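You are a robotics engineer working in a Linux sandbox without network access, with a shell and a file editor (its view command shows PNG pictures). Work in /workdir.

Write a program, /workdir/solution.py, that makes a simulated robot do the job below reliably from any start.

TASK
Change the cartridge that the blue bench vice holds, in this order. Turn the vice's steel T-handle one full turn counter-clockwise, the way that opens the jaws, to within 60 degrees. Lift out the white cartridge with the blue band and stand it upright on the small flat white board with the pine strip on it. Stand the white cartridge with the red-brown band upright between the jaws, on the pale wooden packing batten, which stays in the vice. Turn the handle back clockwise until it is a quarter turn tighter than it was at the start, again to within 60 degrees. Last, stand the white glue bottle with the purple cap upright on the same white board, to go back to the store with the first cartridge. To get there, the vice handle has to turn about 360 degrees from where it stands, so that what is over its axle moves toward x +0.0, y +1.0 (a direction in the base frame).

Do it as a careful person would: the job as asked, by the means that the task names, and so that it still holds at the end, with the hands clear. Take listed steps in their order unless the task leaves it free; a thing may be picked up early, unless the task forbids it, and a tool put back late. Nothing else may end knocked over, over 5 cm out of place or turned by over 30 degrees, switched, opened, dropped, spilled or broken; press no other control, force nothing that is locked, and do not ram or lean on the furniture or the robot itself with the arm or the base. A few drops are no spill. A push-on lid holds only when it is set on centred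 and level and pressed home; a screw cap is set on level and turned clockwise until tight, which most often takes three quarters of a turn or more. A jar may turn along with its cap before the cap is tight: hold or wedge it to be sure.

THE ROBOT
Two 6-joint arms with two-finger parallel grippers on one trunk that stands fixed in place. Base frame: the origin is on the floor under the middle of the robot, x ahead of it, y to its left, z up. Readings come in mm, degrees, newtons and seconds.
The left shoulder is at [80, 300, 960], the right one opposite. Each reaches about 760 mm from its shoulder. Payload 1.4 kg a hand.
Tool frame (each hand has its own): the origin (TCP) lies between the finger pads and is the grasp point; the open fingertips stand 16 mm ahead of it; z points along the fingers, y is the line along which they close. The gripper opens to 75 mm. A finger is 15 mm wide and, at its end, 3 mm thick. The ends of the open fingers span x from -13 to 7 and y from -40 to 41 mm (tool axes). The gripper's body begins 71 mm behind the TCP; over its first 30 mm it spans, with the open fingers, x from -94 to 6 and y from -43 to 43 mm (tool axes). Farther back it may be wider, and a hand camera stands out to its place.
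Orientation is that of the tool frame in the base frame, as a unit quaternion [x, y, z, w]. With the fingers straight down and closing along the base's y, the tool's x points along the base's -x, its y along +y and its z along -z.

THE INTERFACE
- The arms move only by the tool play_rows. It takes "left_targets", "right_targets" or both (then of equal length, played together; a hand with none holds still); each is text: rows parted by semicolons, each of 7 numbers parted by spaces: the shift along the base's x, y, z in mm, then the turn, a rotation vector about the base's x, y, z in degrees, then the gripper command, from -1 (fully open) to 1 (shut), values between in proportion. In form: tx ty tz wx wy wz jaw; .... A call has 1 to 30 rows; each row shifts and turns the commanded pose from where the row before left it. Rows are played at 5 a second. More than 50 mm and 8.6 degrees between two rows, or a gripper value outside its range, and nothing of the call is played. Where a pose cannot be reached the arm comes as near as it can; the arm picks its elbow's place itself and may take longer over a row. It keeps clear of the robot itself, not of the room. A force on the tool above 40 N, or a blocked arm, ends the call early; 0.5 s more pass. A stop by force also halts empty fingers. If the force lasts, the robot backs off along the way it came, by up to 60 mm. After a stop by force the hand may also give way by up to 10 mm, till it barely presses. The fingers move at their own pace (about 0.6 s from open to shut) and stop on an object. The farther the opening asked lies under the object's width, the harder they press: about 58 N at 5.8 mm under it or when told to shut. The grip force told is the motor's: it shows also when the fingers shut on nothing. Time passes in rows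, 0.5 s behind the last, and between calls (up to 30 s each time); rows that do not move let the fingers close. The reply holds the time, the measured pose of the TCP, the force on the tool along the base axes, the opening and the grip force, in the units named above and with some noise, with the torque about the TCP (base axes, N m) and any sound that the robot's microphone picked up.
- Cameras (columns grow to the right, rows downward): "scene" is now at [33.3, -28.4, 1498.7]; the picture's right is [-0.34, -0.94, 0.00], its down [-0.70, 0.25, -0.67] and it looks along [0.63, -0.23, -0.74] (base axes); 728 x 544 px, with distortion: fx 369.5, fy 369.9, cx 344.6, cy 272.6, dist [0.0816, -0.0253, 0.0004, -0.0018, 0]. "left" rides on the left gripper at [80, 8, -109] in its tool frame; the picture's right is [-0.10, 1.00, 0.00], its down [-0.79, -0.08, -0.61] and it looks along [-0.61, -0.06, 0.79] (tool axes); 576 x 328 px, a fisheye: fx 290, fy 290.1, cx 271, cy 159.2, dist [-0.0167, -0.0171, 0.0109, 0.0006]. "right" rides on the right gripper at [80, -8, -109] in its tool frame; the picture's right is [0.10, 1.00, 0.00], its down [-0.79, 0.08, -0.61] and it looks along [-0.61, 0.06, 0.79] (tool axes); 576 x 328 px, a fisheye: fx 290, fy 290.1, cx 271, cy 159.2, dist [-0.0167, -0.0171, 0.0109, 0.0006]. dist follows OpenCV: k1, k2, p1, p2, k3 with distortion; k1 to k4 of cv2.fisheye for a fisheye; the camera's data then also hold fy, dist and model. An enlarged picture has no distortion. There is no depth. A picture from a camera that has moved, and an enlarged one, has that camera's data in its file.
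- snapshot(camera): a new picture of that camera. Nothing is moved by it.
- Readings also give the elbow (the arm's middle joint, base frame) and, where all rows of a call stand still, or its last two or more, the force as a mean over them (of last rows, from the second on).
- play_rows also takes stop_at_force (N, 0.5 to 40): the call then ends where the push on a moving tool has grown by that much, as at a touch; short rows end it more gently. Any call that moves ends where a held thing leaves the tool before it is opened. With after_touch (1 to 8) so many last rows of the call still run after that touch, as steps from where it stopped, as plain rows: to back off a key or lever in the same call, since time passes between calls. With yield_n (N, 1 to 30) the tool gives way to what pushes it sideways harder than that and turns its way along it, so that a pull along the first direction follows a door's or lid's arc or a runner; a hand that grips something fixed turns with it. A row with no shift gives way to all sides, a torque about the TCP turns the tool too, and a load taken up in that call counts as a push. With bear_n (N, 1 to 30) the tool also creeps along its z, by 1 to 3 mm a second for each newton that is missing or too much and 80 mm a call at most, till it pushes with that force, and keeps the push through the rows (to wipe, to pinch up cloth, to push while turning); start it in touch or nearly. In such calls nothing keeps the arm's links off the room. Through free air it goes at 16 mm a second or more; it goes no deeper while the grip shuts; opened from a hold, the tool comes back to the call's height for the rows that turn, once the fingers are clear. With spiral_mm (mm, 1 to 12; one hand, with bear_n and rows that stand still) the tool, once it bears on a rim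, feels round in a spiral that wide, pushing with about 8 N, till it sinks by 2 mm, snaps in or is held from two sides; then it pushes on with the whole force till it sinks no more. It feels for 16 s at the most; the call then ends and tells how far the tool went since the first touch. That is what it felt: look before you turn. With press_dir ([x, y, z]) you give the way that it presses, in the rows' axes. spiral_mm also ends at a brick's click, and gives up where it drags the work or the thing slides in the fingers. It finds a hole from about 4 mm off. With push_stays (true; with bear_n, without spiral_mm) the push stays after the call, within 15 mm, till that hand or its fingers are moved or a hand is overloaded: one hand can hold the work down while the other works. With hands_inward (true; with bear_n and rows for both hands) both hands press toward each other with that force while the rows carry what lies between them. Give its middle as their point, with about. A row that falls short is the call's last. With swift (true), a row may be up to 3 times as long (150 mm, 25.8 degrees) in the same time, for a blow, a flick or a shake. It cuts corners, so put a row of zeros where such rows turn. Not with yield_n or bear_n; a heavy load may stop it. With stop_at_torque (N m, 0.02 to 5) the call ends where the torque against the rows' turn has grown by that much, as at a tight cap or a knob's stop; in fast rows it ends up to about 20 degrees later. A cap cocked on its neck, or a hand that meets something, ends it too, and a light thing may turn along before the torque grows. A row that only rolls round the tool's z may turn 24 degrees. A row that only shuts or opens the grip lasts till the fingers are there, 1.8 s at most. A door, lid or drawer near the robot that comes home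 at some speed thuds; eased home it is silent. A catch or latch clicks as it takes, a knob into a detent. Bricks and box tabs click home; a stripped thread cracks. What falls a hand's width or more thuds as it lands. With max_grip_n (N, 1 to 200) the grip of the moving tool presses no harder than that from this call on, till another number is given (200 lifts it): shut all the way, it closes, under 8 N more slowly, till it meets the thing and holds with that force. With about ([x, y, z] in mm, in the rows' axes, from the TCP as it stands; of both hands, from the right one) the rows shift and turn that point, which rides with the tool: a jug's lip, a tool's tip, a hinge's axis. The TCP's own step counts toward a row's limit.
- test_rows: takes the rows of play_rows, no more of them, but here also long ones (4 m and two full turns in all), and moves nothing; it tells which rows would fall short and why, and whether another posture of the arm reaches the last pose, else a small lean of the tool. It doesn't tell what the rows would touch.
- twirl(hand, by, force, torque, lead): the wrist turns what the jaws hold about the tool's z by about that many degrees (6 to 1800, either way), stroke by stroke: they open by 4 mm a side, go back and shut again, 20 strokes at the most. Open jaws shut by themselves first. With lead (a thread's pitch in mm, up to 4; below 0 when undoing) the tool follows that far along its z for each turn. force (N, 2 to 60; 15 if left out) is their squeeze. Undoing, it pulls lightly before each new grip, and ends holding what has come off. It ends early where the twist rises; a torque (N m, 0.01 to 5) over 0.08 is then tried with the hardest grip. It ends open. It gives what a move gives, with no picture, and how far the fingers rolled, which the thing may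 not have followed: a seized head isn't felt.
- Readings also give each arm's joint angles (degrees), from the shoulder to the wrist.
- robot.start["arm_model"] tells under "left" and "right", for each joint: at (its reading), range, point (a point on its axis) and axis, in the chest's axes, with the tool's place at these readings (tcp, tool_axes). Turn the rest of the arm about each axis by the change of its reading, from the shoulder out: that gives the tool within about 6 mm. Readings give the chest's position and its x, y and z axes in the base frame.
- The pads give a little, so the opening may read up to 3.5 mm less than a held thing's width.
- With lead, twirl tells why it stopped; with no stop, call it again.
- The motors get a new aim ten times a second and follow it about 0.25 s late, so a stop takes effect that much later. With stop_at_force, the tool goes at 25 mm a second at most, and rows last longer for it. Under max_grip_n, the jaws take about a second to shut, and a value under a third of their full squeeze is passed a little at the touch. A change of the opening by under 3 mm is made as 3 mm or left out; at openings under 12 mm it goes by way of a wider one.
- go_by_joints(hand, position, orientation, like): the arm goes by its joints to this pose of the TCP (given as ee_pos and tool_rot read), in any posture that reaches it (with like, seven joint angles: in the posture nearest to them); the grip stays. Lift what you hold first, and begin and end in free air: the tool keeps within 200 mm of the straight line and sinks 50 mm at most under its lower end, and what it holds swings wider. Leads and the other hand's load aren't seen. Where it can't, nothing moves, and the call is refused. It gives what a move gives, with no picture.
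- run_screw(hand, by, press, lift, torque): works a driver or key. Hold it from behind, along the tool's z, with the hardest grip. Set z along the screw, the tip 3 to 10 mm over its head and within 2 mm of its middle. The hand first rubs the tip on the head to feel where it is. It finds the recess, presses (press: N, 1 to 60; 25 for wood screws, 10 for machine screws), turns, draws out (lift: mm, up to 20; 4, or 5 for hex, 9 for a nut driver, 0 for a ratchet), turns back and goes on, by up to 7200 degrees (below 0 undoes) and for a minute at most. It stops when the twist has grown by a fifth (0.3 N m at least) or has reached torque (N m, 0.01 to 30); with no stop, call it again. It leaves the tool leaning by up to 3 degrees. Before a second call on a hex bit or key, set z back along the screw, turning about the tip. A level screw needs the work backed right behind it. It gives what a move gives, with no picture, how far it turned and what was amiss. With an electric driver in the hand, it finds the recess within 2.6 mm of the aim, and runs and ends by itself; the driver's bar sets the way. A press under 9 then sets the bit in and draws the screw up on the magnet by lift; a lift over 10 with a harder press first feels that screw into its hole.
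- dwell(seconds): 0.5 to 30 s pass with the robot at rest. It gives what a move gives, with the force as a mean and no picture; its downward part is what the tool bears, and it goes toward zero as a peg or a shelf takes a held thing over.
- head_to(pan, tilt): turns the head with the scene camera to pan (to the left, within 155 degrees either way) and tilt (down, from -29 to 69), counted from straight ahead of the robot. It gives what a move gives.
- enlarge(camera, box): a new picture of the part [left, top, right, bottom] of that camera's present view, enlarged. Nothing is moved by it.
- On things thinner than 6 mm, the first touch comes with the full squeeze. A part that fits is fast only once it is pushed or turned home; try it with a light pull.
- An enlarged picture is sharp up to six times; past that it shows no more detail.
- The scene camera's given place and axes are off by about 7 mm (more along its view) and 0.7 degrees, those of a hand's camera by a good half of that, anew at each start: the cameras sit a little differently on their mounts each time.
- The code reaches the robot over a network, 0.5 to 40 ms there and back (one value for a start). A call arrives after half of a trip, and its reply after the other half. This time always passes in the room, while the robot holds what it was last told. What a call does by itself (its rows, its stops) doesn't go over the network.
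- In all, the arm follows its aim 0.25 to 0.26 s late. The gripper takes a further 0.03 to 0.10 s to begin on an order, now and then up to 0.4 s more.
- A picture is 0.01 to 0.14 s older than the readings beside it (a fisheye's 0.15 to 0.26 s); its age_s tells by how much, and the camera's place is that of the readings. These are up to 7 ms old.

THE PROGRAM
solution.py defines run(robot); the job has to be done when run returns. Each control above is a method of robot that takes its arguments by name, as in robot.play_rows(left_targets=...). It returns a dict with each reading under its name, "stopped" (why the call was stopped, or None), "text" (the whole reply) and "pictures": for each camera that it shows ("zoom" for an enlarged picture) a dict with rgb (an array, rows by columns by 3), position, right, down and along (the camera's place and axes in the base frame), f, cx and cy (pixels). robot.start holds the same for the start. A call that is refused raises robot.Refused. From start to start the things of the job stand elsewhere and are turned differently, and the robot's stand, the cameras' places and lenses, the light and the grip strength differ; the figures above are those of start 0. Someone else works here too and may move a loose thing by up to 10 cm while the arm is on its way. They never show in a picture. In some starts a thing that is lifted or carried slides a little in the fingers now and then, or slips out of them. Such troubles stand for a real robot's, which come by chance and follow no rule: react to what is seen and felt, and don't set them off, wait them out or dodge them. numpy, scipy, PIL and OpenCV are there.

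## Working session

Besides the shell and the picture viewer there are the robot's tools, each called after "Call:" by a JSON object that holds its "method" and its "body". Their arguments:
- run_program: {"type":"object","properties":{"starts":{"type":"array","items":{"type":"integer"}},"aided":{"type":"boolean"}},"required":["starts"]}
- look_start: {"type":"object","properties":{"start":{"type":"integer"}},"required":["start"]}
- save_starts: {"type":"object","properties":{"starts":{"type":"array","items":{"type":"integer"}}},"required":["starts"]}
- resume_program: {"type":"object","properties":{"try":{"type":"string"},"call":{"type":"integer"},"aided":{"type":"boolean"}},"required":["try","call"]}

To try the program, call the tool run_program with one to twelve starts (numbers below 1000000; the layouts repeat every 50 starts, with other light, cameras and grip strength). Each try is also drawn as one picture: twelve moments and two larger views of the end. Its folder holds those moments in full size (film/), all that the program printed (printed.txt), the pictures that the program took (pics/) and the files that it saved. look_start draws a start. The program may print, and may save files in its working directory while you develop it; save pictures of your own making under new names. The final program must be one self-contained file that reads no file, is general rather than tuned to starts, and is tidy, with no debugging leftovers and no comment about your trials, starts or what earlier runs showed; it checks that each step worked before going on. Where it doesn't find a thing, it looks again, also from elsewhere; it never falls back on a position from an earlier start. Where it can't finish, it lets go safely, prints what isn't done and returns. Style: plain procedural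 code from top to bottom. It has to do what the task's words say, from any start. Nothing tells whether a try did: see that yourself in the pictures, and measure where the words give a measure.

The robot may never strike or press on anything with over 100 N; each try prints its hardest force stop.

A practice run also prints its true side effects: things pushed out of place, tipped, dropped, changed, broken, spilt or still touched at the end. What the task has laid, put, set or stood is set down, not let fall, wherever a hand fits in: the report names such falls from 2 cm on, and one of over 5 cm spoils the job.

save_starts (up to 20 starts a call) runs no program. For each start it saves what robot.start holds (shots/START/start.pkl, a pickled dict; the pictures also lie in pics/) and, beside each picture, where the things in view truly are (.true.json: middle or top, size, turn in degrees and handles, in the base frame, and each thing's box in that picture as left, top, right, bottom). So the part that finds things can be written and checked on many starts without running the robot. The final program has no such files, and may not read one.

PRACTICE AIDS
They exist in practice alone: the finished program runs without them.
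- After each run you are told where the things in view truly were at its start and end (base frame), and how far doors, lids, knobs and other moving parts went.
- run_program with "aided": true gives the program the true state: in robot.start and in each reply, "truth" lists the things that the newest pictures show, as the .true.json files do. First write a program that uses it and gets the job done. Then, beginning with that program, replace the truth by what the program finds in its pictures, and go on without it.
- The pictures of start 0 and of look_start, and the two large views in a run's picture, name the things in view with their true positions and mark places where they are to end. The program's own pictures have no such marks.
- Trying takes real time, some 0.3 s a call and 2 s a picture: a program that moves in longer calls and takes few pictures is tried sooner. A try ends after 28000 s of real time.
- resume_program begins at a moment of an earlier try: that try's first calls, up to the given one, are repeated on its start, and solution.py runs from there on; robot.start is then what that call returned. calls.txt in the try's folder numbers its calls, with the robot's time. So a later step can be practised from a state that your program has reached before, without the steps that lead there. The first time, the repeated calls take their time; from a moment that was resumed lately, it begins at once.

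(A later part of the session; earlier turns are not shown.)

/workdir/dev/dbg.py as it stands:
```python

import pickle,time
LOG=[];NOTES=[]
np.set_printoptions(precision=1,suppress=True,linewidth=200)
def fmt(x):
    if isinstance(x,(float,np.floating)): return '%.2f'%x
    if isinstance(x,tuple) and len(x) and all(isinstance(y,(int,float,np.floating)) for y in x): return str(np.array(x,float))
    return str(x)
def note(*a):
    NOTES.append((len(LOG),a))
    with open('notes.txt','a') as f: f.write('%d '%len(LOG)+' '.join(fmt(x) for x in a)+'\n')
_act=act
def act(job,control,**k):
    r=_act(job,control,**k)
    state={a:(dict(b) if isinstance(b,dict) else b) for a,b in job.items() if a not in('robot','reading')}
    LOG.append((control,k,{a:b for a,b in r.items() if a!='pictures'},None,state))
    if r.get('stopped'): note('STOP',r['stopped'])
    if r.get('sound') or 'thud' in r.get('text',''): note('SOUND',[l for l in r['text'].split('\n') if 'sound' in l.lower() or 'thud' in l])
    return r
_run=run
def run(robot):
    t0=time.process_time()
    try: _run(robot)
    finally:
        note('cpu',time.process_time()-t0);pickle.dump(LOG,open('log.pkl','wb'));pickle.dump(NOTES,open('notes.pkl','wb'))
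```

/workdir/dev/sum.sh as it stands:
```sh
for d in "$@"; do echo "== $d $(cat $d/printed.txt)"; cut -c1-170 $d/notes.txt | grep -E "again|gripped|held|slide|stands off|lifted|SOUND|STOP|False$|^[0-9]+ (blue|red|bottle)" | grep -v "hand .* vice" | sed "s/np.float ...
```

View /workdir/runs/033_start40/film.png

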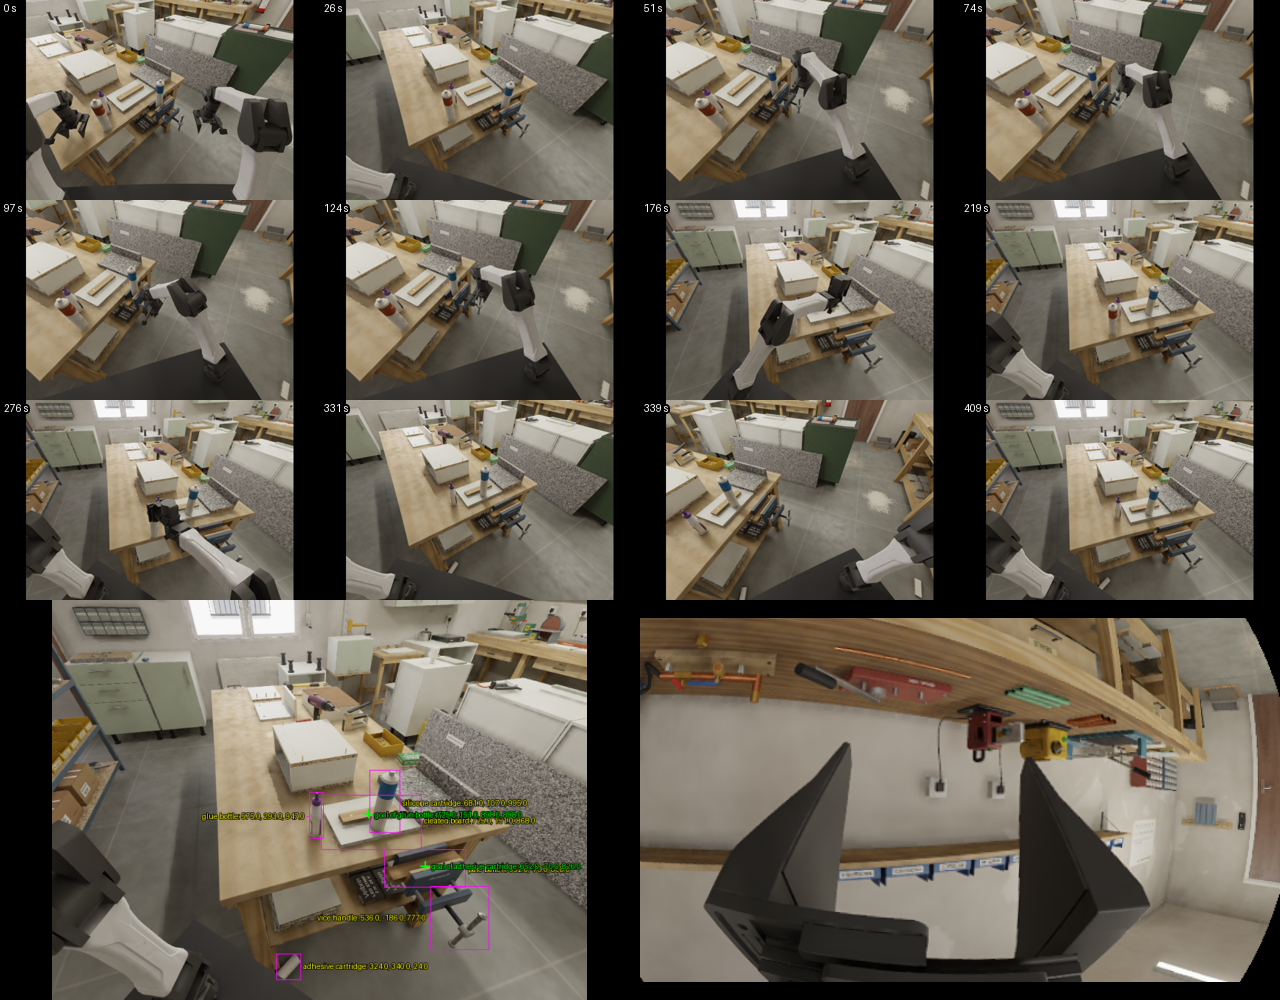

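```bash
cd /workdir; ls runs/033_start40 runs/033_start40/film; ls runs/033_start40/pics | wc -l; tail -90 runs/033_start40/calls.txt | cut -c1-200
```

```text
runs/033_start40:
calls.txt
film
film.png
pics
printed.txt
solution.py

runs/033_start40/film:
00_0s.png
01_26s.png
02_51s.png
03_74s.png
04_97s.png
05_124s.png
06_176s.png
07_219s.png
08_276s.png
09_331s.png
10_339s.png
11_409s.png
118
138 233.2 s play_rows
139 233.2 s snapshot
140 234.8 s play_rows
141 235.9 s play_rows
142 235.9 s snapshot
143 237.7 s play_rows
144 238.9 s play_rows
145 240.2 s play_rows
146 243.6 s play_rows
147 245.3 s play_rows
148 247.6 s play_rows
149 249.8 s play_rows
150 251.5 s play_rows
151 254.2 s play_rows
152 256.0 s play_rows
153 258.2 s play_rows
154 259.9 s play_rows
155 262.1 s play_rows
156 264.9 s play_rows
157 266.6 s play_rows
158 268.9 s play_rows
159 271.1 s play_rows
160 272.8 s play_rows
161 275.6 s play_rows
162 277.3 s play_rows
163 279.5 s play_rows
164 281.8 s play_rows
165 283.5 s play_rows
166 286.2 s play_rows
167 288.4 s play_rows
168 290.2 s play_rows
169 292.4 s play_rows
170 294.1 s play_rows
171 296.8 s play_rows
172 299.0 s play_rows
173 300.8 s play_rows
174 303.0 s play_rows
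175 305.2 s play_rows
176 307.9 s play_rows
177 310.7 s play_rows
178 312.4 s play_rows
179 314.2 s play_rows
180 322.1 s play_rows
181 325.1 s play_rows
182 326.3 s head_to
183 326.3 s enlarge
184 327.6 s head_to
185 327.6 s enlarge
186 329.2 s head_to
187 329.2 s enlarge
188 330.8 s head_to
189 330.8 s snapshot
190 332.2 s head_to
191 332.2 s snapshot
192 334.1 s head_to
193 334.2 s snapshot
194 335.9 s head_to
195 335.9 s snapshot
196 337.4 s head_to
197 337.4 s snapshot
198 339.3 s head_to
199 339.3 s snapshot
200 344.4 s play_rows
201 344.4 s snapshot
202 344.4 s snapshot
203 349.6 s play_rows
204 355.2 s play_rows
205 355.2 s snapshot
206 355.2 s snapshot
207 361.1 s play_rows
208 365.0 s play_rows
209 365.0 s snapshot
210 365.1 s snapshot
211 369.2 s play_rows
212 375.8 s play_rows
213 375.8 s snapshot
214 375.8 s snapshot
215 382.8 s play_rows
216 388.5 s play_rows
217 388.5 s snapshot
218 388.6 s snapshot
219 394.7 s play_rows
220 399.3 s play_rows
221 399.3 s snapshot
222 399.3 s snapshot
223 404.1 s play_rows
224 405.7 s head_to
225 405.7 s enlarge
226 407.9 s play_rows
227 409.1 s play_rows
```

View /workdir/runs/033_start46/film.png

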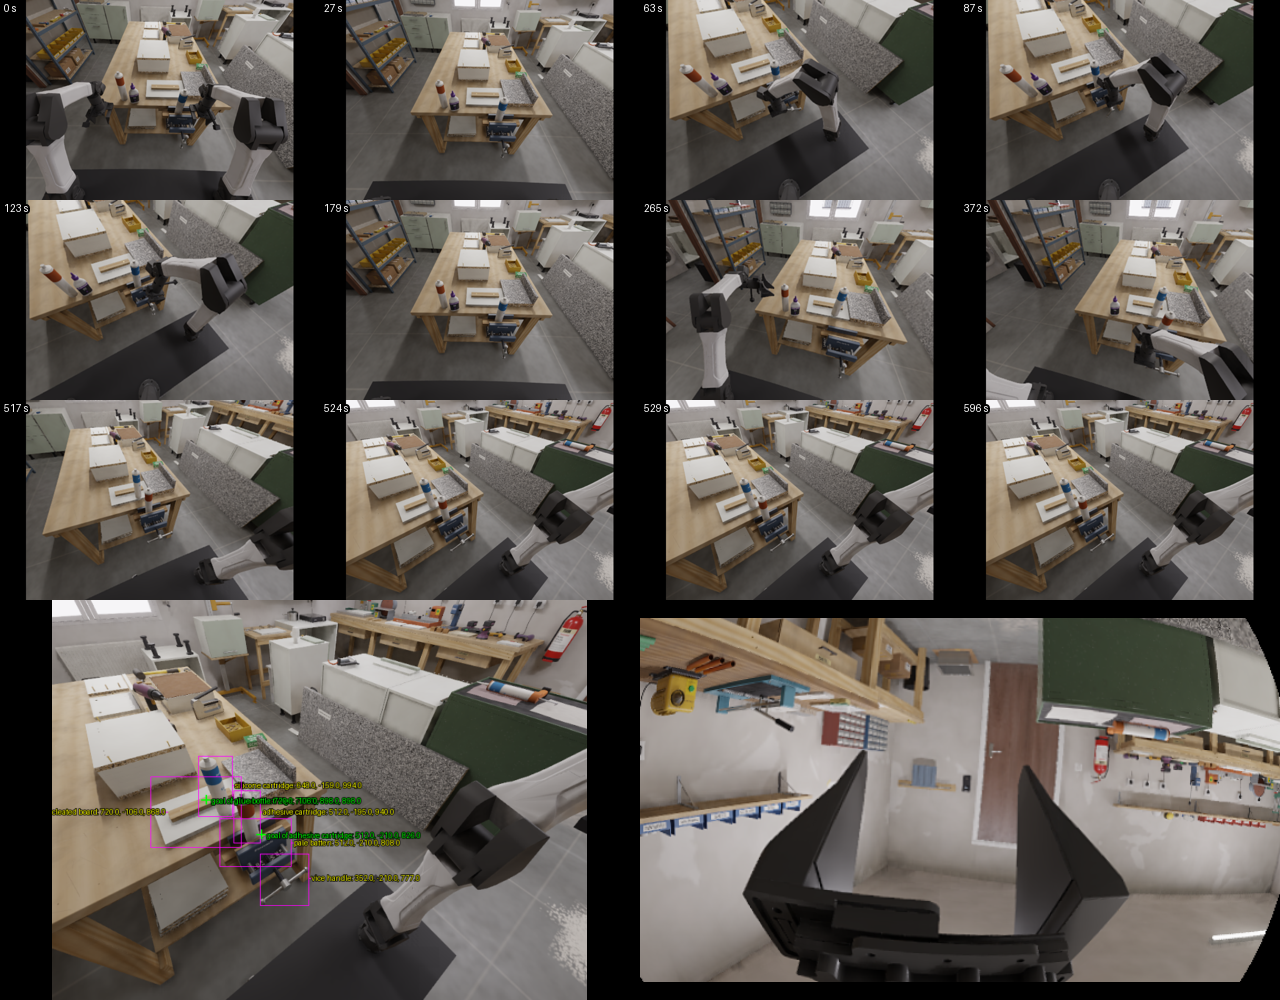

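View /workdir/runs/033_start41/film.png

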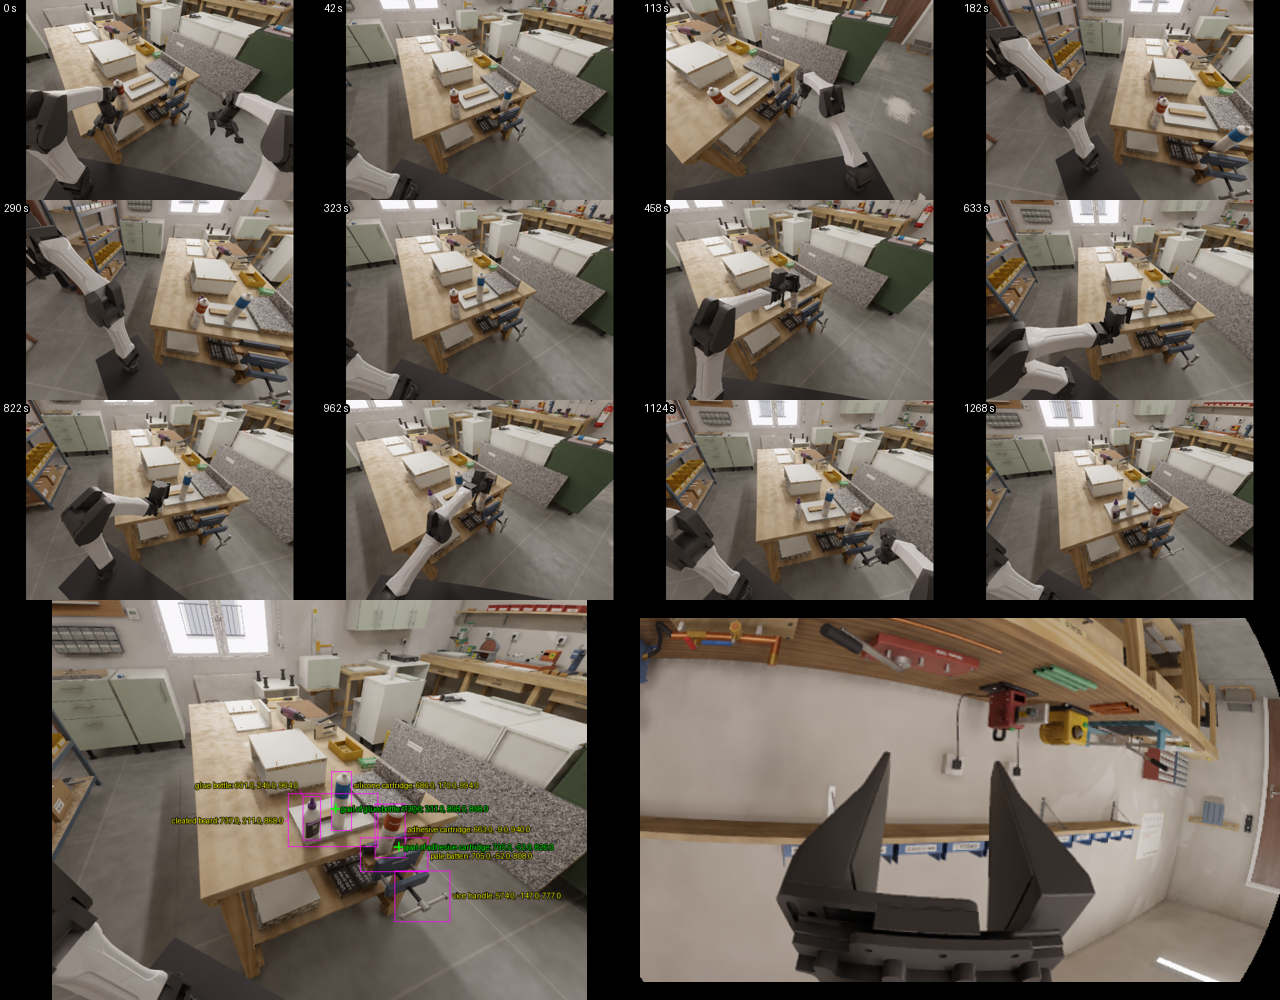

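```bash
cd /workdir; cat dev/build.sh; ls parts; cat parts/9*.py; cat dev/calls.py; tail -50 runs/033_start46/calls.txt | cut -c1-100 | tr '\n' ';'; ls runs/033_start46/pics | tail -60 | grep png | tr '\n' ' '
```

```text
#!/bin/sh
cd /workdir; cat parts/[1-8]*.py $1 dev/dbg.py > solution.py; python3 -c "import ast;ast.parse(open('solution.py').read())"
10_kin.py
20_plan.py
30_move.py
40_world.py
50_grip.py
60_fit.py
62_models.py
64_look.py
70_handle.py
80_steps.py
import pickle,sys,numpy as np
np.set_printoptions(precision=1,suppress=True,linewidth=220)
run,hand,a,b=sys.argv[1],sys.argv[2],int(sys.argv[3]),int(sys.argv[4])
L=pickle.load(open(run+'/log.pkl','rb'))
for i in range(a-1,b):
    c,k,r,_,st=L[i]
    if c!='play_rows': print(i+1,c);continue
    rows=np.array([[float(x) for x in t.split()] for t in list(k.values())[0].split(';')])
    print(i+1,'%.1f'%r['time_s'],'n%d'%len(rows),rows[:,:6].sum(0),'|',np.array(r[hand+'_ee_pos']),'F',np.array(r[hand+'_ft_force']),'q',np.array(r[hand+'_joint angles'])[[0,1,3,4,5,6]],'w',r[hand+'_gripper_width'],r[hand+'_grasp_force'],(r['stopped'] or '')[:60],[l for l in r['text'].split('\n') if 'heard' in l])
285 502.4 s play_rows;286 504.1 s play_rows;287 511.1 s play_rows;288 512.2 s play_rows;289 513.5 s head_to;290 513.5 s enlarge;291 515.0 s head_to;292 515.0 s enlarge;293 516.5 s head_to;294 516.5 s enlarge;295 518.2 s head_to;296 518.2 s enlarge;297 520.7 s head_to;298 520.8 s snapshot;299 522.3 s head_to;300 522.3 s snapshot;301 524.2 s head_to;302 524.2 s snapshot;303 526.0 s head_to;304 526.0 s snapshot;305 527.5 s head_to;306 527.5 s snapshot;307 529.5 s head_to;308 529.5 s snapshot;309 534.8 s play_rows;310 534.8 s snapshot;311 534.9 s snapshot;312 540.2 s play_rows;313 545.4 s play_rows;314 545.5 s snapshot;315 545.5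 s snapshot;316 550.9 s play_rows;317 555.1 s play_rows;318 555.1 s snapshot;319 555.1 s snapshot;320 559.5 s play_rows;321 565.7 s play_rows;322 565.7 s snapshot;323 565.8 s snapshot;324 572.1 s play_rows;325 578.3 s play_rows;326 578.4 s snapshot;327 578.4 s snapshot;328 584.8 s play_rows;329 589.0 s play_rows;330 589.0 s snapshot;331 589.1 s snapshot;332 593.6 s play_rows;333 594.8 s play_rows;334 596.0 s play_rows;294_left.png 297_left.png 302_zoom.png 304_zoom.png 306_zoom.png 308_zoom.png 311_left.png 314_left.png 330_zoom.png 332_zoom.png 335_zoom.png 337_zoom.png 339_scene.png 341_scene.png 343_scene.png 345_scene.png 347_scene.png 349_scene.png 351_left.png 352_left.png 355_right.png 356_right.png 359_left.png 360_left.png 364_right.png 365_right.png 368_left.png 369_left.png 373_right.png 374_right.png cat: 'parts/9*.py': No such file or directory
```

```bash
cd /workdir; sh dev/build.sh; cat dev/dbg.py
```

```text
import pickle,time
LOG=[];NOTES=[]
np.set_printoptions(precision=1,suppress=True,linewidth=200)
def fmt(x):
    if isinstance(x,(float,np.floating)): return '%.2f'%x
    if isinstance(x,tuple) and len(x) and all(isinstance(y,(int,float,np.floating)) for y in x): return str(np.array(x,float))
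    return str(x)
def note(*a):
    NOTES.append((len(LOG),a))
    with open('notes.txt','a') as f: f.write('%d '%len(LOG)+' '.join(fmt(x) for x in a)+'\n')
_act=act
def act(job,control,**k):
    r=_act(job,control,**k)
    state={a:(dict(b) if isinstance(b,dict) else b) for a,b in job.items() if a not in('robot','reading')}
    LOG.append((control,k,{a:b for a,b in r.items() if a!='pictures'},None,state))
    if r.get('stopped'): note('STOP',r['stopped'])
    if r.get('sound') or 'thud' in r.get('text',''): note('SOUND',[l for l in r['text'].split('\n') if 'sound' in l.lower() or 'thud' in l])
    return r
_run=run
def run(robot):
    t0=time.process_time()
    try: _run(robot)
    finally:
        note('cpu',time.process_time()-t0);pickle.dump(LOG,open('log.pkl','wb'));pickle.dump(NOTES,open('notes.pkl','wb'))
```

Call:
{"method": "run_program", "body": {"starts": [40,41,46], "aided": false}}

```text
start 40: the program ran to its end; ended at 561 s after 296 calls; force stops 0; side effects: adhesive tipped; adhesive on the floor; adhesive was dropped, not set down; picture: runs/034_start40/film.png
truly, at the start (base frame, mm): vice handle middle [538.0, -183.0, 777.0], turned to 720.0 degrees (shut 0.0, open 4900.0); silicone cartridge middle [637.0, -55.0, 940.0], turned 45.0 degrees; cleated board middle [725.0, 151.0, 868.0], turned 135.0 degrees; adhesive cartridge middle [440.0, 259.0, 977.0], turned 42.0 degrees; pale batten middle [652.0, -70.0, 808.0], turned 45.0 degrees; glue bottle middle [575.0, 293.0, 947.0], turned 30.0 degrees; vice jaw middle [623.0, -98.0, 813.0], slid to 6.0 (shut -2.0, open 55.0); pine cleat middle [725.0, 151.0, 886.0], turned 135.0 degrees
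truly, at the end (base frame, mm): vice handle middle [536.0, -186.0, 777.0], turned to 363.9 degrees (shut 0.0, open 4900.0); silicone cartridge middle [681.0, 108.0, 995.0], turned 82.0 degrees; cleated board middle [725.0, 151.0, 868.0], turned 135.0 degrees; adhesive cartridge middle [428.0, -19.0, 24.0], turned 14.0 degrees; pale batten middle [652.0, -70.0, 808.0], turned 45.0 degrees; glue bottle middle [575.0, 293.0, 947.0], turned 30.0 degrees
truly, parts that move: vice handle turns from 0 (shut) to 4900 (open) degrees: 720 at the start, 363.9 to 720 on the way, 363.9 at the end; vice jaw slides from -2 (shut) to 55 (open) mm: 6 at the start, 2 to 6 on the way, 2 at the end; left cleat screw slides from -1 (shut) to 27 (open) mm: 26 at the start, 26 to 26 on the way, 26 at the end; right cleat screw slides from -1 (shut) to 27 (open) mm: 26 at the start, 26 to 26 on the way, 26 at the end; front right carcass screw slides from -1 (shut) to 23 (open) mm: 0 at the start, 0 to 0 on the way, 0 at the end; back right carcass screw slides from -1 (shut) to 23 (open) mm: 0 at the start, 0 to 0 on the way, 0 at the end
Stopped, as the red-band cartridge isn't seen standing anywhere. Not done: standing the red-band cartridge between the jaws, closing the vice a quarter turn tighter than it was, standing the glue bottle on the board, making sure that all still stands in its place.

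start 41: the program ran to its end; ended at 1208 s after 697 calls; force stops 0; side effects: wood glue tipped; picture: runs/034_start41/film.png
truly, at the start (base frame, mm): vice handle middle [574.0, -148.0, 777.0], turned to 720.0 degrees (shut 0.0, open 4900.0); silicone cartridge middle [672.0, -20.0, 940.0], turned 45.0 degrees; cleated board middle [737.0, 211.0, 868.0], turned 135.0 degrees; adhesive cartridge middle [493.0, 278.0, 977.0], turned -11.0 degrees; pale batten middle [687.0, -35.0, 808.0], turned 45.0 degrees; glue bottle middle [578.0, 337.0, 947.0], turned 50.0 degrees; vice jaw middle [659.0, -62.0, 813.0], slid to 6.0 (shut -2.0, open 55.0); pine cleat middle [737.0, 211.0, 886.0], turned 135.0 degrees
truly, at the end (base frame, mm): vice handle middle [574.0, -147.0, 777.0], turned to 804.1 degrees (shut 0.0, open 4900.0); silicone cartridge middle [688.0, 169.0, 994.0], turned 97.0 degrees; cleated board middle [737.0, 211.0, 868.0], turned 135.0 degrees; adhesive cartridge middle [673.0, -19.0, 940.0], turned -105.0 degrees; pale batten middle [698.0, -45.0, 808.0], turned 45.0 degrees; glue bottle middle [556.0, 373.0, 881.0], turned 143.0 degrees
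truly, parts that move: vice handle turns from 0 (shut) to 4900 (open) degrees: 720 at the start, 368.1 to 804.1 on the way, 804.1 at the end; vice jaw slides from -2 (shut) to 55 (open) mm: 6 at the start, 2.1 to 6.9 on the way, 6.9 at the end; left cleat screw slides from -1 (shut) to 27 (open) mm: 26 at the start, 26 to 26 on the way, 26 at the end; right cleat screw slides from -1 (shut) to 27 (open) mm: 26 at the start, 26 to 26 on the way, 26 at the end; back right carcass screw slides from -1 (shut) to 23 (open) mm: 0 at the start, 0 to 0 on the way, 0 at the end; front right carcass screw slides from -1 (shut) to 23 (open) mm: 0 at the start, 0 to 0 on the way, 0 at the end
Stopped, as the glue bottle isn't seen standing anywhere. Not done: standing the glue bottle on the board, making sure that all still stands in its place.

start 46: the program ran to its end; ended at 532 s after 299 calls; force stops 0; side effects: none; picture: runs/034_start46/film.png
truly, at the start (base frame, mm): vice handle middle [351.0, -210.0, 777.0], turned to 720.0 degrees (shut 0.0, open 4900.0); silicone cartridge middle [512.0, -190.0, 940.0], turned 0.0 degrees; cleated board middle [720.0, -106.0, 868.0], turned 90.0 degrees; adhesive cartridge middle [612.0, 202.0, 977.0], turned 87.0 degrees; pale batten middle [511.0, -210.0, 808.0], turned 0.0 degrees; glue bottle middle [588.0, 123.0, 947.0], turned -71.0 degrees; vice jaw middle [472.0, -210.0, 813.0], slid to 6.0 (shut -2.0, open 55.0); pine cleat middle [720.0, -106.0, 886.0], turned 90.0 degrees; worktop end piece middle [770.0, -356.0, 914.0], turned 0.0 degrees
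truly, at the end (base frame, mm): vice handle middle [352.0, -210.0, 777.0], turned to 807.4 degrees (shut 0.0, open 4900.0); silicone cartridge middle [659.0, -158.0, 994.0], turned -2.0 degrees; cleated board middle [720.0, -106.0, 868.0], turned 90.0 degrees; adhesive cartridge middle [512.0, -196.0, 940.0], turned 120.0 degrees; pale batten middle [512.0, -210.0, 808.0], turned 0.0 degrees; glue bottle middle [658.0, -1.0, 964.0], turned -31.0 degrees
truly, parts that move: vice handle turns from 0 (shut) to 4900 (open) degrees: 720 at the start, 363.6 to 807.4 on the way, 807.4 at the end; vice jaw slides from -2 (shut) to 55 (open) mm: 6 at the start, 2 to 7 on the way, 7 at the end; left cleat screw slides from -1 (shut) to 27 (open) mm: 26 at the start, 26 to 26 on the way, 26 at the end; right cleat screw slides from -1 (shut) to 27 (open) mm: 26 at the start, 26 to 26 on the way, 26 at the end; front right carcass screw slides from -1 (shut) to 23 (open) mm: 0 at the start, 0 to 0 on the way, 0 at the end; back right carcass screw slides from -1 (shut) to 23 (open) mm: 0 at the start, 0 to 0 on the way, 0 at the end
```

```bash
cd /workdir; grep -v "crank\|pinched" runs/034_start40/notes.txt | cut -c1-200 | sed "s/np.float64//g; s/'//g; s/\(\.[0-9]\)[0-9]\{4,\}/\1/g; s/  */ /g" | sed -n '18,140p'
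```

```text
83 stands blue [642.8 -58.8 823. ] [0.1 0.1 0.2] 0.70 True
85 stands red [444.4 259.8 860. ] [ 0.1 -0. 1.8] 0.68 True
87 stands bottle [582.2 294.9 860. ] [-0.5 -0.2 30.3] 0.63 True
87 blue {merit: (43.5), hand: left, pitch: 8.0, yaw: (-31.6), slope: 8, spot: (-1, 0)}
91 hand left blue [-4.4 1.2 3.7 -1.4 -0.6 -1.5 -4.5] 0.63 True
94 hand left blue [-5. 1. 4.3 -1.3 -0.6 -1.4 -0.3] 0.58 True
96 gripped 45.70 [-31.7 48. 72.6 -24.6 0. -1. ] -31.61 30.27
98 lifted [-0.3 -0.4 2.6]
98 carry blue [688. 106.8 877. ] 5.36 6 1
100 off [-1.5 -0.2 -3.2]
101 slide blue [-1.5 -0.3 -1.7 0.4 0.2] 0.46
101 hover blue left (array([166.8, 3.1, 4.7]), array([[-0.1, 0. , 1. ],
 [-0. , 1. , -0. ],
 [-1. , -0. , -0.1]])) [670.8 97.8 923.6]
103 held left blue [-5. 1. 4.3] [-5. 1. 4.3 0. 0. ] 0.00
105 board [732.2 150.4 44.6] [731.9 150. 44.7] 0.68
108 off [-1. 0. -0.]
110 off [-0.4 0.5 0.3]
111 lower 28.93 4.80 1.60
112 lower 28.39 1.30 -0.80
112 stands off [-1.4 0.3 -1.6]
118 board [732.2 150.4 44.6] [732. 150.4 44.7] 0.67
120 stands blue [686.6 107.1 877. ] [ 1.2 -0.8 -5.9] 0.61 True
122 stands red [444.5 259.7 860. ] [-0.1 -0. 1.6] 0.68 True
124 stands bottle [581.7 294.7 860. ] [-0. 0.3 31.4] 0.61 True
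126 board [732. 150.4 44.7] [731.9 150.2 44.5] 0.67
128 stands blue [687.8 106.3 877. ] [ 0.1 0.3 -4.3] 0.61 True
130 stands red [444.4 259.7 860. ] [-0.1 -0. 7. ] 0.68 True
132 stands bottle [581.6 295. 860. ] [-0.2 -0.2 30.1] 0.64 True
132 red {merit: (47.4), hand: right, pitch: 8.0, yaw: (55.5), slope: 8, spot: (0, 12)}
136 hand right red [-17. 8.2 35.3 4.5 -2.8 1.1 3. ] 0.50 True
138 hand right red [-18.3 8.3 36.6 6.1 -3.1 1.3 -4.9] 0.48 True
143 board [731.9 150.2 44.5] [732.3 150.4 44.6] 0.66
145 stands blue [687.8 106.6 877. ] [ 0.3 -0.1 -4.2] 0.61 True
147 stands red [444.3 259.7 860. ] [ 0.1 -0.1 5.7] 0.68 True
149 stands bottle [581.4 294.7 860. ] [ 0.3 0. 29.8] 0.62 True
149 red {merit: (47.4), hand: right, pitch: 8.0, yaw: (55.5), slope: 8, spot: (0, 12)}
153 hand right red [-17. 6.9 35.6 4. -2.2 0.9 0.9] 0.49 True
156 hand right red [-19. 7.3 36.4 5.1 -2.9 1. -3.6] 0.47 True
159 gripped 45.80 [ 57.8 42.6 70.1 -20.5 -2.4 0.6] 55.51 29.77
161 STOP stopped in row 5 (right hand): the arm was blocked; the commanded pose is now the measured one
162 STOP stopped in row 6 (right hand): the arm was blocked; the commanded pose is now the measured one
164 STOP stopped in row 6 (right hand): the arm was blocked; the commanded pose is now the measured one
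164 lifted [-10.9 -14.1 -33.8]
166 STOP stopped in row 6 (right hand): the arm was blocked; the commanded pose is now the measured one
167 STOP stopped in row 6 (right hand): the arm was blocked; the commanded pose is now the measured one
169 STOP stopped in row 6 (right hand): the arm was blocked; the commanded pose is now the measured one
169 lifted [-12.6 -19.1 -33.9]
171 STOP stopped in row 6 (right hand): the arm was blocked; the commanded pose is now the measured one
172 STOP stopped in row 6 (right hand): the arm was blocked; the commanded pose is now the measured one
174 lifted [ -7.3 -14.3 -24.3]
175 STOP stopped in row 7 (right hand): the arm was blocked; the commanded pose is now the measured one
176 STOP stopped in row 6 (right hand): the arm was blocked; the commanded pose is now the measured one
178 STOP stopped in row 6 (right hand): the arm was blocked; the commanded pose is now the measured one
179 lifted [-11.4 -17. -33.2]
180 STOP stopped in row 8 (right hand): the arm was blocked; the commanded pose is now the measured one
182 STOP stopped in row 6 (right hand): the arm was blocked; the commanded pose is now the measured one
183 STOP stopped in row 6 (right hand): the arm was blocked; the commanded pose is now the measured one
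184 lifted [-10.9 -19.1 -33.9]
185 STOP stopped in row 8 (right hand): the arm was blocked; the commanded pose is now the measured one
187 STOP stopped in row 6 (right hand): the arm was blocked; the commanded pose is now the measured one
188 STOP stopped in row 6 (right hand): the arm was blocked; the commanded pose is now the measured one
189 lifted [-13.1 -20.5 -34.3]
190 lower 30.70 1.80 1.60
191 lower 31.78 1.70 -0.80
197 board [732.3 150.4 44.6] [732.3 150.2 44.7] 0.67
199 stands blue [688.1 106.5 877. ] [ 0. -0. 4.] 0.61 True
201 stands red [429.3 238.1 860. ] [ 0.1 -2. 2.1] 0.64 True
203 stands bottle [581.7 294.7 860. ] [ 0.6 0.3 30.9] 0.62 True
203 red {merit: (50.5), hand: right, pitch: 16.0, yaw: (55.4), slope: 16, spot: (0, 12)}
207 hand right red [-11.4 8.1 32.6 4.6 -3.5 3.3 4.5] 0.58 True
211 hand right red [-16. 8.6 34.2 5.5 -3.7 3.2 0.1] 0.51 True
214 gripped 46.00 [ 57.5 37.2 73.3 -11.1 -1.8 0.6] 55.43 30.86
215 STOP stopped in row 11 (right hand): the arm was blocked; the commanded pose is now the measured one
216 STOP stopped in row 6 (right hand): the arm was blocked; the commanded pose is now the measured one
217 STOP stopped in row 6 (right hand): the arm was blocked; the commanded pose is now the measured one
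219 STOP stopped in row 6 (right hand): the arm was blocked; the commanded pose is now the measured one
219 lifted [-13.8 -23.2 -34. ]
220 STOP stopped in row 9 (right hand): the arm was blocked; the commanded pose is now the measured one
222 STOP stopped in row 6 (right hand): the arm was blocked; the commanded pose is now the measured one
223 STOP stopped in row 6 (right hand): the arm was blocked; the commanded pose is now the measured one
224 lifted [-14. -23.1 -33.3]
225 STOP stopped in row 9 (right hand): the arm was blocked; the commanded pose is now the measured one
227 STOP stopped in row 6 (right hand): the arm was blocked; the commanded pose is now the measured one
228 STOP stopped in row 6 (right hand): the arm was blocked; the commanded pose is now the measured one
229 STOP stopped in row 6 (right hand): the arm was blocked; the commanded pose is now the measured one
229 lifted [-14.1 -21.4 -35.8]
231 STOP stopped in row 6 (right hand): the arm was blocked; the commanded pose is now the measured one
232 STOP stopped in row 6 (right hand): the arm was blocked; the commanded pose is now the measured one
234 STOP stopped in row 6 (right hand): the arm was blocked; the commanded pose is now the measured one
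234 lifted [-14.9 -24.1 -36. ]
235 STOP stopped in row 9 (right hand): the arm was blocked; the commanded pose is now the measured one
236 STOP stopped in row 6 (right hand): the arm was blocked; the commanded pose is now the measured one
238 STOP stopped in row 6 (right hand): the arm was blocked; the commanded pose is now the measured one
239 STOP stopped in row 6 (right hand): the arm was blocked; the commanded pose is now the measured one
239 lifted [-15.9 -24.1 -37.2]
241 STOP stopped in row 6 (right hand): the arm was blocked; the commanded pose is now the measured one
242 STOP stopped in row 6 (right hand): the arm was blocked; the commanded pose is now the measured one
243 STOP stopped in row 6 (right hand): the arm was blocked; the commanded pose is now the measured one
244 lifted [-15.6 -25.7 -36.2]
245 lower 28.56 1.50 1.60
246 lower 27.90 0.90 -0.80
249 SOUND [heard: thud]
252 board [732.3 150.2 44.7] [732. 150. 44.8] 0.68
254 stands blue [688.1 106.5 877. ] [-0.3 -0. 2.5] 0.61 True
256 stands red [413.4 212.2 860. ] [ 23.3 24.1 -16.6] 0.06 False
271 hand left board [ 18.1 -11.4 -2.5 -0.7 0.3 -0.2 -0.9] 0.60 False
275 hand right board [10.3 14.2 19.8 1.4 -4.3 1.5 -1.9] 0.50 False
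279 hand left board [ 20.3 -10.7 -3.3 -0.2 -0.1 -0.2 -0.7] 0.59 False
283 hand right board [ 3.3 5.2 9.5 5.4 -2.4 1.8 -0.4] 0.44 False
287 hand left board [ 1.4 -7. -3.6 -1.5 0.5 0.1 -0.9] 0.59 False
291 hand right board [19.1 11.1 29.3 -2.1 -3.7 0.7 0.4] 0.51 False
294 stands bottle [582.2 295. 860. ] [-0.7 -0.1 29.4] 0.56 True
296 cpu 71.18
```

```bash
cd /workdir; grep -v "crank\|pinched\|lower\|^[0-9]* board\| stands [brb]" runs/034_start41/notes.txt | cut -c1-200 | sed "s/np.float64//g; s/'//g; s/\(\.[0-9]\)[0-9]\{4,\}/\1/g; s/  */ /g" | grep -v "hand .* vice\|stroke" | head -220
```

```text
10 vice [680.2 -21.6 -3.7 44.7] 0.66
39 hand left board [30.2 0.3 3.5 -1.5 -4.1 -2.2 0.4] 0.46 False
44 jaw 0.00 0.00 0.60
44 handle 0.00 [ 1.2 1. 2.3 -1.9] 0.65
102 jaw 356.53 375.90 0.59
102 handle 356.53 [ 0.7 0.9 2.2 349.9] 0.65
129 hand left board [26.5 2.5 -1.6 -1.2 -4.6 -2.7 4.2] 0.46 False
132 blue {merit: (44.7), hand: left, pitch: 8.0, yaw: (-26.8), slope: 8, spot: (-1, 0)}
137 hand left blue [ -0.1 -17.5 24.3 -2.2 -4.2 -2.5 -0.9] 0.56 True
141 hand left blue [ -1.7 -17.9 26.1 -2.4 -3.8 -2.8 -1.8] 0.54 True
143 gripped 45.10 [-28.6 48.4 69.7 -24.8 1.6 -0.5] -26.82 46.81
144 STOP stopped in row 14 (left hand): the arm was blocked; the commanded pose is now the measured one
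147 lifted [-0.7 0.7 -1.7]
147 carry blue [679.6 177.2 877. ] 24.67 3 1
149 off [ 0.3 -2.4 -1.2]
150 slide blue [-1.9 0.1 -1.6 0.2 0.1] 0.45
150 hover blue left (array([167.4, 1.1, -4. ]), array([[-0.1, 0. , 1. ],
 [-0. , 1. , -0. ],
 [-1. , -0. , -0.1]])) [666.1 146. 945.8]
152 held left blue [ -1.7 -17.9 26.1] [ -1.7 -17.9 26.1 0. 0. ] 0.00
155 off [ 1.5 -0.5 1.6]
156 off [0.5 1.2 2.1]
158 stands off [-4.6 3.1 -6. ]
160 lifted [1.8 0. 6.8]
163 off [-0.5 -0. -0.7]
165 stands off [-0.7 0.6 -0.1]
196 hand left board [17.7 0.2 2.4 -0.6 -5. -2.5 -0.5] 0.35 False
226 hand left board [15.1 -3.1 8.4 0.2 -4.8 -2.2 1.3] 0.34 False
229 red {merit: (46.3), hand: left, pitch: 8.0, yaw: (12.7), slope: 8, spot: (0, 12)}
232 hand left red [ 3.5 -4.9 21.2 -0.9 -3.6 -2. -1.5] 0.47 True
234 hand left red [ 3.3 -2.9 21.2 -0.7 -3.7 -1.7 0.6] 0.50 True
236 gripped 44.50 [-10.5 -7.3 137.9 -36.2 22.8 -3.3] 12.73 58.13
237 lifted [ 3.5 -0.6 -4.5]
237 carry red [671.1 -13.8 823. ] -42.27 4 1
239 off [ 0.2 -1. 0.2]
240 slide red [-0.6 0.5 0.9 0. 0.2] 0.51
240 hover red left (array([164.6, 4.8, -0.4]), array([[-0.1, 0. , 1. ],
 [-0. , 1. , -0. ],
 [-1. , -0. , -0.1]])) [590.3 63.2 922.4]
242 held left red [ 3.3 -2.9 21.2] [ 13.4 -12.9 21.7 5.9 0.5] 0.10
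243 off [-1.7 0.4 -1.1]
244 off [ 1.9 -0.6 2.4]
248 off [ 1.5 -0.8 0. ]
249 STOP stopped in row 8 (left hand): the arm was blocked; the commanded pose is now the measured one
252 STOP stopped in row 5 (left hand): the arm was blocked; the commanded pose is now the measured one
253 off [ -9.9 2.4 -12.3]
258 off [-0.5 1.4 -1. ]
260 off [ 1.3 -0.8 1.2]
262 off [-1.2 -0.1 -0.8]
263 lifted [ 0.5 0.8 -2. ]
263 carry red [671.1 -13.8 823. ] -42.27 4 1
265 off [ 1. -0.2 1.8]
266 slide red [-2.2 0.6 0.9 0.4 -0.5] 0.51
266 hover red left (array([164.8, 4.7, -2. ]), array([[-0.1, 0. , 1. ],
 [-0. , 1. , -0. ],
 [-1. , -0. , -0.1]])) [590.6 64.5 923. ]
268 held left red [ 3.3 -2.9 21.2] [ 9.1 -9.8 25.6 0.2 1.2] 0.33
270 off [-0.2 0.7 2.6]
272 off [-0.1 -0.7 -2.2]
274 off [ 1.2 -0.5 -0.2]
276 off [-3.2 -2.1 0.2]
277 STOP stopped in row 12 (left hand): the arm was blocked; the commanded pose is now the measured one
281 STOP stopped in row 5 (left hand): the arm was blocked; the commanded pose is now the measured one
281 off [ -9.4 -0. -11.8]
286 STOP stopped in row 5 (left hand): the arm was blocked; the commanded pose is now the measured one
286 off [-10.2 4.5 -13.4]
291 off [-0.6 1.3 -2.2]
293 off [0.2 0.1 0.9]
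295 off [ 1.3 -0.5 1.2]
296 lifted [ 0. -0.2 -0.3]
296 carry red [671.1 -13.8 823. ] -34.77 4 1
298 off [0.3 0.6 2.4]
299 slide red [-0.3 0.9 1.3 -0. 1.9] 0.48
299 hover red left (array([164.2, 4.7, -0.1]), array([[-0.1, 0. , 1. ],
 [-0. , 1. , -0. ],
 [-1. , -0. , -0.1]])) [592.7 63.1 924. ]
301 held left red [ 3.3 -2.9 21.2] [ 10.6 -13.9 25.8 -0.8 0.3] 0.41
303 off [-0.1 0.4 -2.2]
305 off [ 1.2 -1.4 1.2]
306 off [-2.2 0.9 -0.5]
308 STOP stopped in row 5 (left hand): the arm was blocked; the commanded pose is now the measured one
311 off [ -7.9 3. -10.9]
312 STOP stopped in row 8 (left hand): the arm was blocked; the commanded pose is now the measured one
316 off [-2.8 1.3 -5.1]
317 off [-0.7 0.8 -1.2]
318 off [ 4.1 -0.4 0.3]
319 lifted [-1.9 0.3 -1.6]
319 carry red [671.1 -13.8 823. ] -42.27 4 1
322 off [1.6 0.7 1.7]
323 slide red [-1.5 0.4 1.6 0.5 0.8] 0.52
323 hover red left (array([164. , 4.7, -1.3]), array([[-0.1, 0. , 1. ],
 [-0. , 1. , -0. ],
 [-1. , -0. , -0.1]])) [591.4 65.2 923.2]
325 held left red [ 3.3 -2.9 21.2] [ 14.4 -11.6 20. 6.1 -0.3] 0.10
326 off [1.8 1.2 1.7]
327 off [ 0.3 -0.4 0.1]
328 off [0. 1.9 0.5]
331 STOP stopped in row 5 (left hand): the arm was blocked; the commanded pose is now the measured one
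333 off [ -9.2 3.8 -11.7]
336 off [-0.5 2.5 -1.7]
337 off [1.1 0.2 0.7]
339 STOP stopped in row 5 (left hand): the arm was blocked; the commanded pose is now the measured one
342 off [-2. 0.3 -1.4]
343 lifted [-0.9 -0.2 -3.6]
343 carry red [484.9 283.2 860. ] -2.64 4 1
345 off [1.7 0.3 4.1]
346 slide red [-3.3 0.8 1.3 0.1 0.9] 0.55
346 hover red left (array([164.4, 4.7, -3.2]), array([[-0.1, 0. , 1. ],
 [-0. , 1. , -0. ],
 [-1. , -0. , -0.1]])) [488.1 280.7 919.9]
348 held left red [ 3.3 -2.9 21.2] [19.3 3.8 14. -1.4 3.6] 0.42
349 off [-1.9 0.5 -1.3]
350 off [1.6 0.7 2. ]
352 stands off [0.1 0.5 1.7]
367 red {merit: (46.0), hand: left, pitch: 8.0, yaw: (34.9), slope: 8, spot: (0, 12)}
369 hand left red [ 5.6 -3.8 13.1 -1.2 -4.8 -1.6 -0.1] 0.44 True
371 hand left red [ 3.2 -1.9 16.4 -1.8 -4.3 -1.3 0.2] 0.47 True
376 gripped 44.20 [-18.9 -0.3 130.2 -31. 53. -11.5] 34.94 51.33
377 lifted [-0.7 0.6 -4.5]
377 carry red [671.1 -13.8 823. ] -34.70 5 1
379 off [-0.2 -0. 0.4]
380 slide red [-1.1 2.1 0.9 -0.3 1.8] 0.51
380 hover red left (array([164. , 13. , 2.9]), array([[-0.1, 0. , 1. ],
 [-0.1, 1. , -0. ],
 [-1. , -0.1, -0.1]])) [590.1 65. 918.7]
382 held left red [ 3.2 -1.9 16.4] [18.1 -7.5 22.9 -1.4 0.4] 0.58
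384 off [-0.3 0.3 -1.4]
385 off [ 1.6 -0.2 -0.7]
387 off [-0.7 -0.3 -1.4]
388 STOP stopped in row 8 (left hand): the arm was blocked; the commanded pose is now the measured one
391 STOP stopped in row 5 (left hand): the arm was blocked; the commanded pose is now the measured one
392 off [-11.4 2.4 -13.6]
397 off [-1. 1.6 -2. ]
400 off [ 0.2 -0.1 1.2]
401 STOP stopped in row 11 (left hand): the arm was blocked; the commanded pose is now the measured one
404 off [-0.6 0.8 1.1]
405 lifted [-0.8 0.4 -2.1]
405 carry red [671.1 -13.8 823. ] -27.05 5 1
406 STOP stopped in row 6 (left hand): the arm was blocked; the commanded pose is now the measured one
408 lifted [-1.6 0.1 -3. ]
408 carry red [671.1 -13.8 823. ] -27.05 5 1
410 off [-1.5 -0.2 -0.3]
411 slide red [-0.3 2.4 2.7 -1. 0.3] 0.40
411 hover red left (array([164. , 13. , 2.9]), array([[-0.1, 0. , 1. ],
 [-0.1, 1. , -0. ],
 [-1. , -0.1, -0.1]])) [604. 58.9 922.6]
413 held left red [18.1 -7.5 22.9] [19.3 -9.9 19.9 -1.4 0.7] 0.55
415 off [ 1.5 -0.3 -0.9]
419 STOP stopped in row 5 (left hand): the arm was blocked; the commanded pose is now the measured one
420 off [ -6.5 0.9 -11.2]
423 off [-0.7 1.5 -0.7]
424 STOP stopped in row 5 (left hand): the arm was blocked; the commanded pose is now the measured one
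427 lifted [-0.1 0.6 -1.1]
427 carry red [671.1 -13.8 823. ] -27.18 5 1
429 STOP stopped in row 5 (left hand): the arm was blocked; the commanded pose is now the measured one
432 off [ 1.1 0.3 -3.9]
433 slide red [-3.4 0.6 0.4 0.8 0.3] 0.47
433 hover red left (array([164.6, 13. , 0.6]), array([[-0.1, 0. , 1. ],
 [-0.1, 1. , -0. ],
 [-1. , -0.1, -0.1]])) [605.7 58.1 915.6]
435 held left red [19.3 -9.9 19.9] [18.3 -8.3 21.3 -0.7 0.9] 0.54
436 off [-1.3 1.9 -0.3]
438 off [-0.6 0.4 -0.8]
439 STOP stopped in row 7 (left hand): the arm was blocked; the commanded pose is now the measured one
443 off [-0.2 0.4 -0.7]
445 STOP stopped in row 5 (left hand): the arm was blocked; the commanded pose is now the measured one
448 off [-6. -0.5 -5.6]
450 STOP stopped in row 6 (left hand): the arm was blocked; the commanded pose is now the measured one
453 off [-13.5 23.2 -19.1]
458 off [-4.5 -0.6 -2.7]
463 STOP stopped in row 5 (left hand): the arm was blocked; the commanded pose is now the measured one
463 off [-13.9 4.3 -17.9]
467 off [-0.6 2.7 -1.2]
468 off [ 1.9 0.9 -1.7]
469 lifted [ 0.1 -0.2 -1. ]
469 carry red [482.4 281.1 860. ] -3.53 5 1
471 off [ 0.2 -1.3 3.8]
472 slide red [-4.9 0.8 1.4 0.5 1.8] 0.59
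472 hover red left (array([163.8, 13. , -1. ]), array([[-0.1, 0. , 1. ],
 [-0.1, 1. , -0. ],
 [-1. , -0.1, -0.1]])) [499.3 271.6 921. ]
474 held left red [18.3 -8.3 21.3] [26.4 10.8 9.7 -3.8 3.2] 0.43
475 off [ 1.1 -0.6 -0. ]
480 off [8.9 0.3 9.2]
482 stands off [14.2 1.3 10.6]
486 lifted [-1.8 -1. 0.7]
488 off [ 1.1 -0.5 1.2]
490 stands off [ 0.6 -0.1 2.3]
501 red {merit: (42.1), hand: left, pitch: 16.0, yaw: (19.6), slope: 16, spot: (0, 12)}
503 hand left red [ 5.8 -3.9 17.3 -1.6 -3.2 -1.6 2.3] 0.54 True
505 hand left red [ 5.4 -3.7 18.5 -1.3 -3.7 -1.4 -0.1] 0.50 True
508 gripped 45.10 [-13.2 -5.5 128.3 -17.7 31.3 -10.5] 19.67 40.88
510 lifted [1.1 0.2 6.7]
510 carry red [671.1 -13.8 823. ] -27.25 13 1
512 off [-1.4 -1.9 -1.2]
513 slide red [-0. 1.4 0.4 -0.3 0.4] 0.51
513 hover red left (array([161.1, 7.2, 26.2]), array([[-0.2, 0. , 1. ],
 [-0. , 1. , -0. ],
 [-1. , -0. , -0.2]])) [591.2 61.1 917.1]
515 held left red [ 5.4 -3.7 18.5] [ 11.9 -13.2 20.5 -0.2 -1.3] 0.50
516 off [ 1.5 -0.1 1.1]
517 off [ 0.1 -0.5 -1.8]
518 off [-0.6 1.6 -0.9]
519 off [-2.4 -2.3 1. ]
520 off [-0.9 -2.8 -1.5]
525 off [-3.7 2.9 2.3]
527 stands off [-4.1 2.1 2.9]
592 jaw -90.03 -81.09 0.57
592 handle -90.03 [ 0.6 0.3 2.3 -83.3] 0.57
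600 bottle {merit: (42.7), hand: left, pitch: 34.0, yaw: (42.2), slope: 34, spot: (-1, 105)}
602 hand left bottle [23.7 -0.5 12.7 -1.2 -2.9 0.1 5. ] 0.40 True
612 bottle {merit: (42.7), hand: left, pitch: 34.0, yaw: (42.2), slope: 34, spot: (-1, 105)}
614 hand left bottle [18.8 -2. 12.4 -1. -3.1 -1. 3.3] 0.40 True
616 hand left bottle [18.7 2.7 14.9 -1.3 -3.3 -1. 0.3] 0.27 True
622 again 45.20 45.90
622 gripped 45.90 [ -3.9 26.3 95.2 9.2 36.7 -30.9] 42.26 46.81
624 lifted [ 1.3 -0.2 3.3]
624 carry bottle [604.6 251.6 877. ] -34.63 31 2
626 off [-0.2 1.1 1.7]
627 sag 40 -9.00
```

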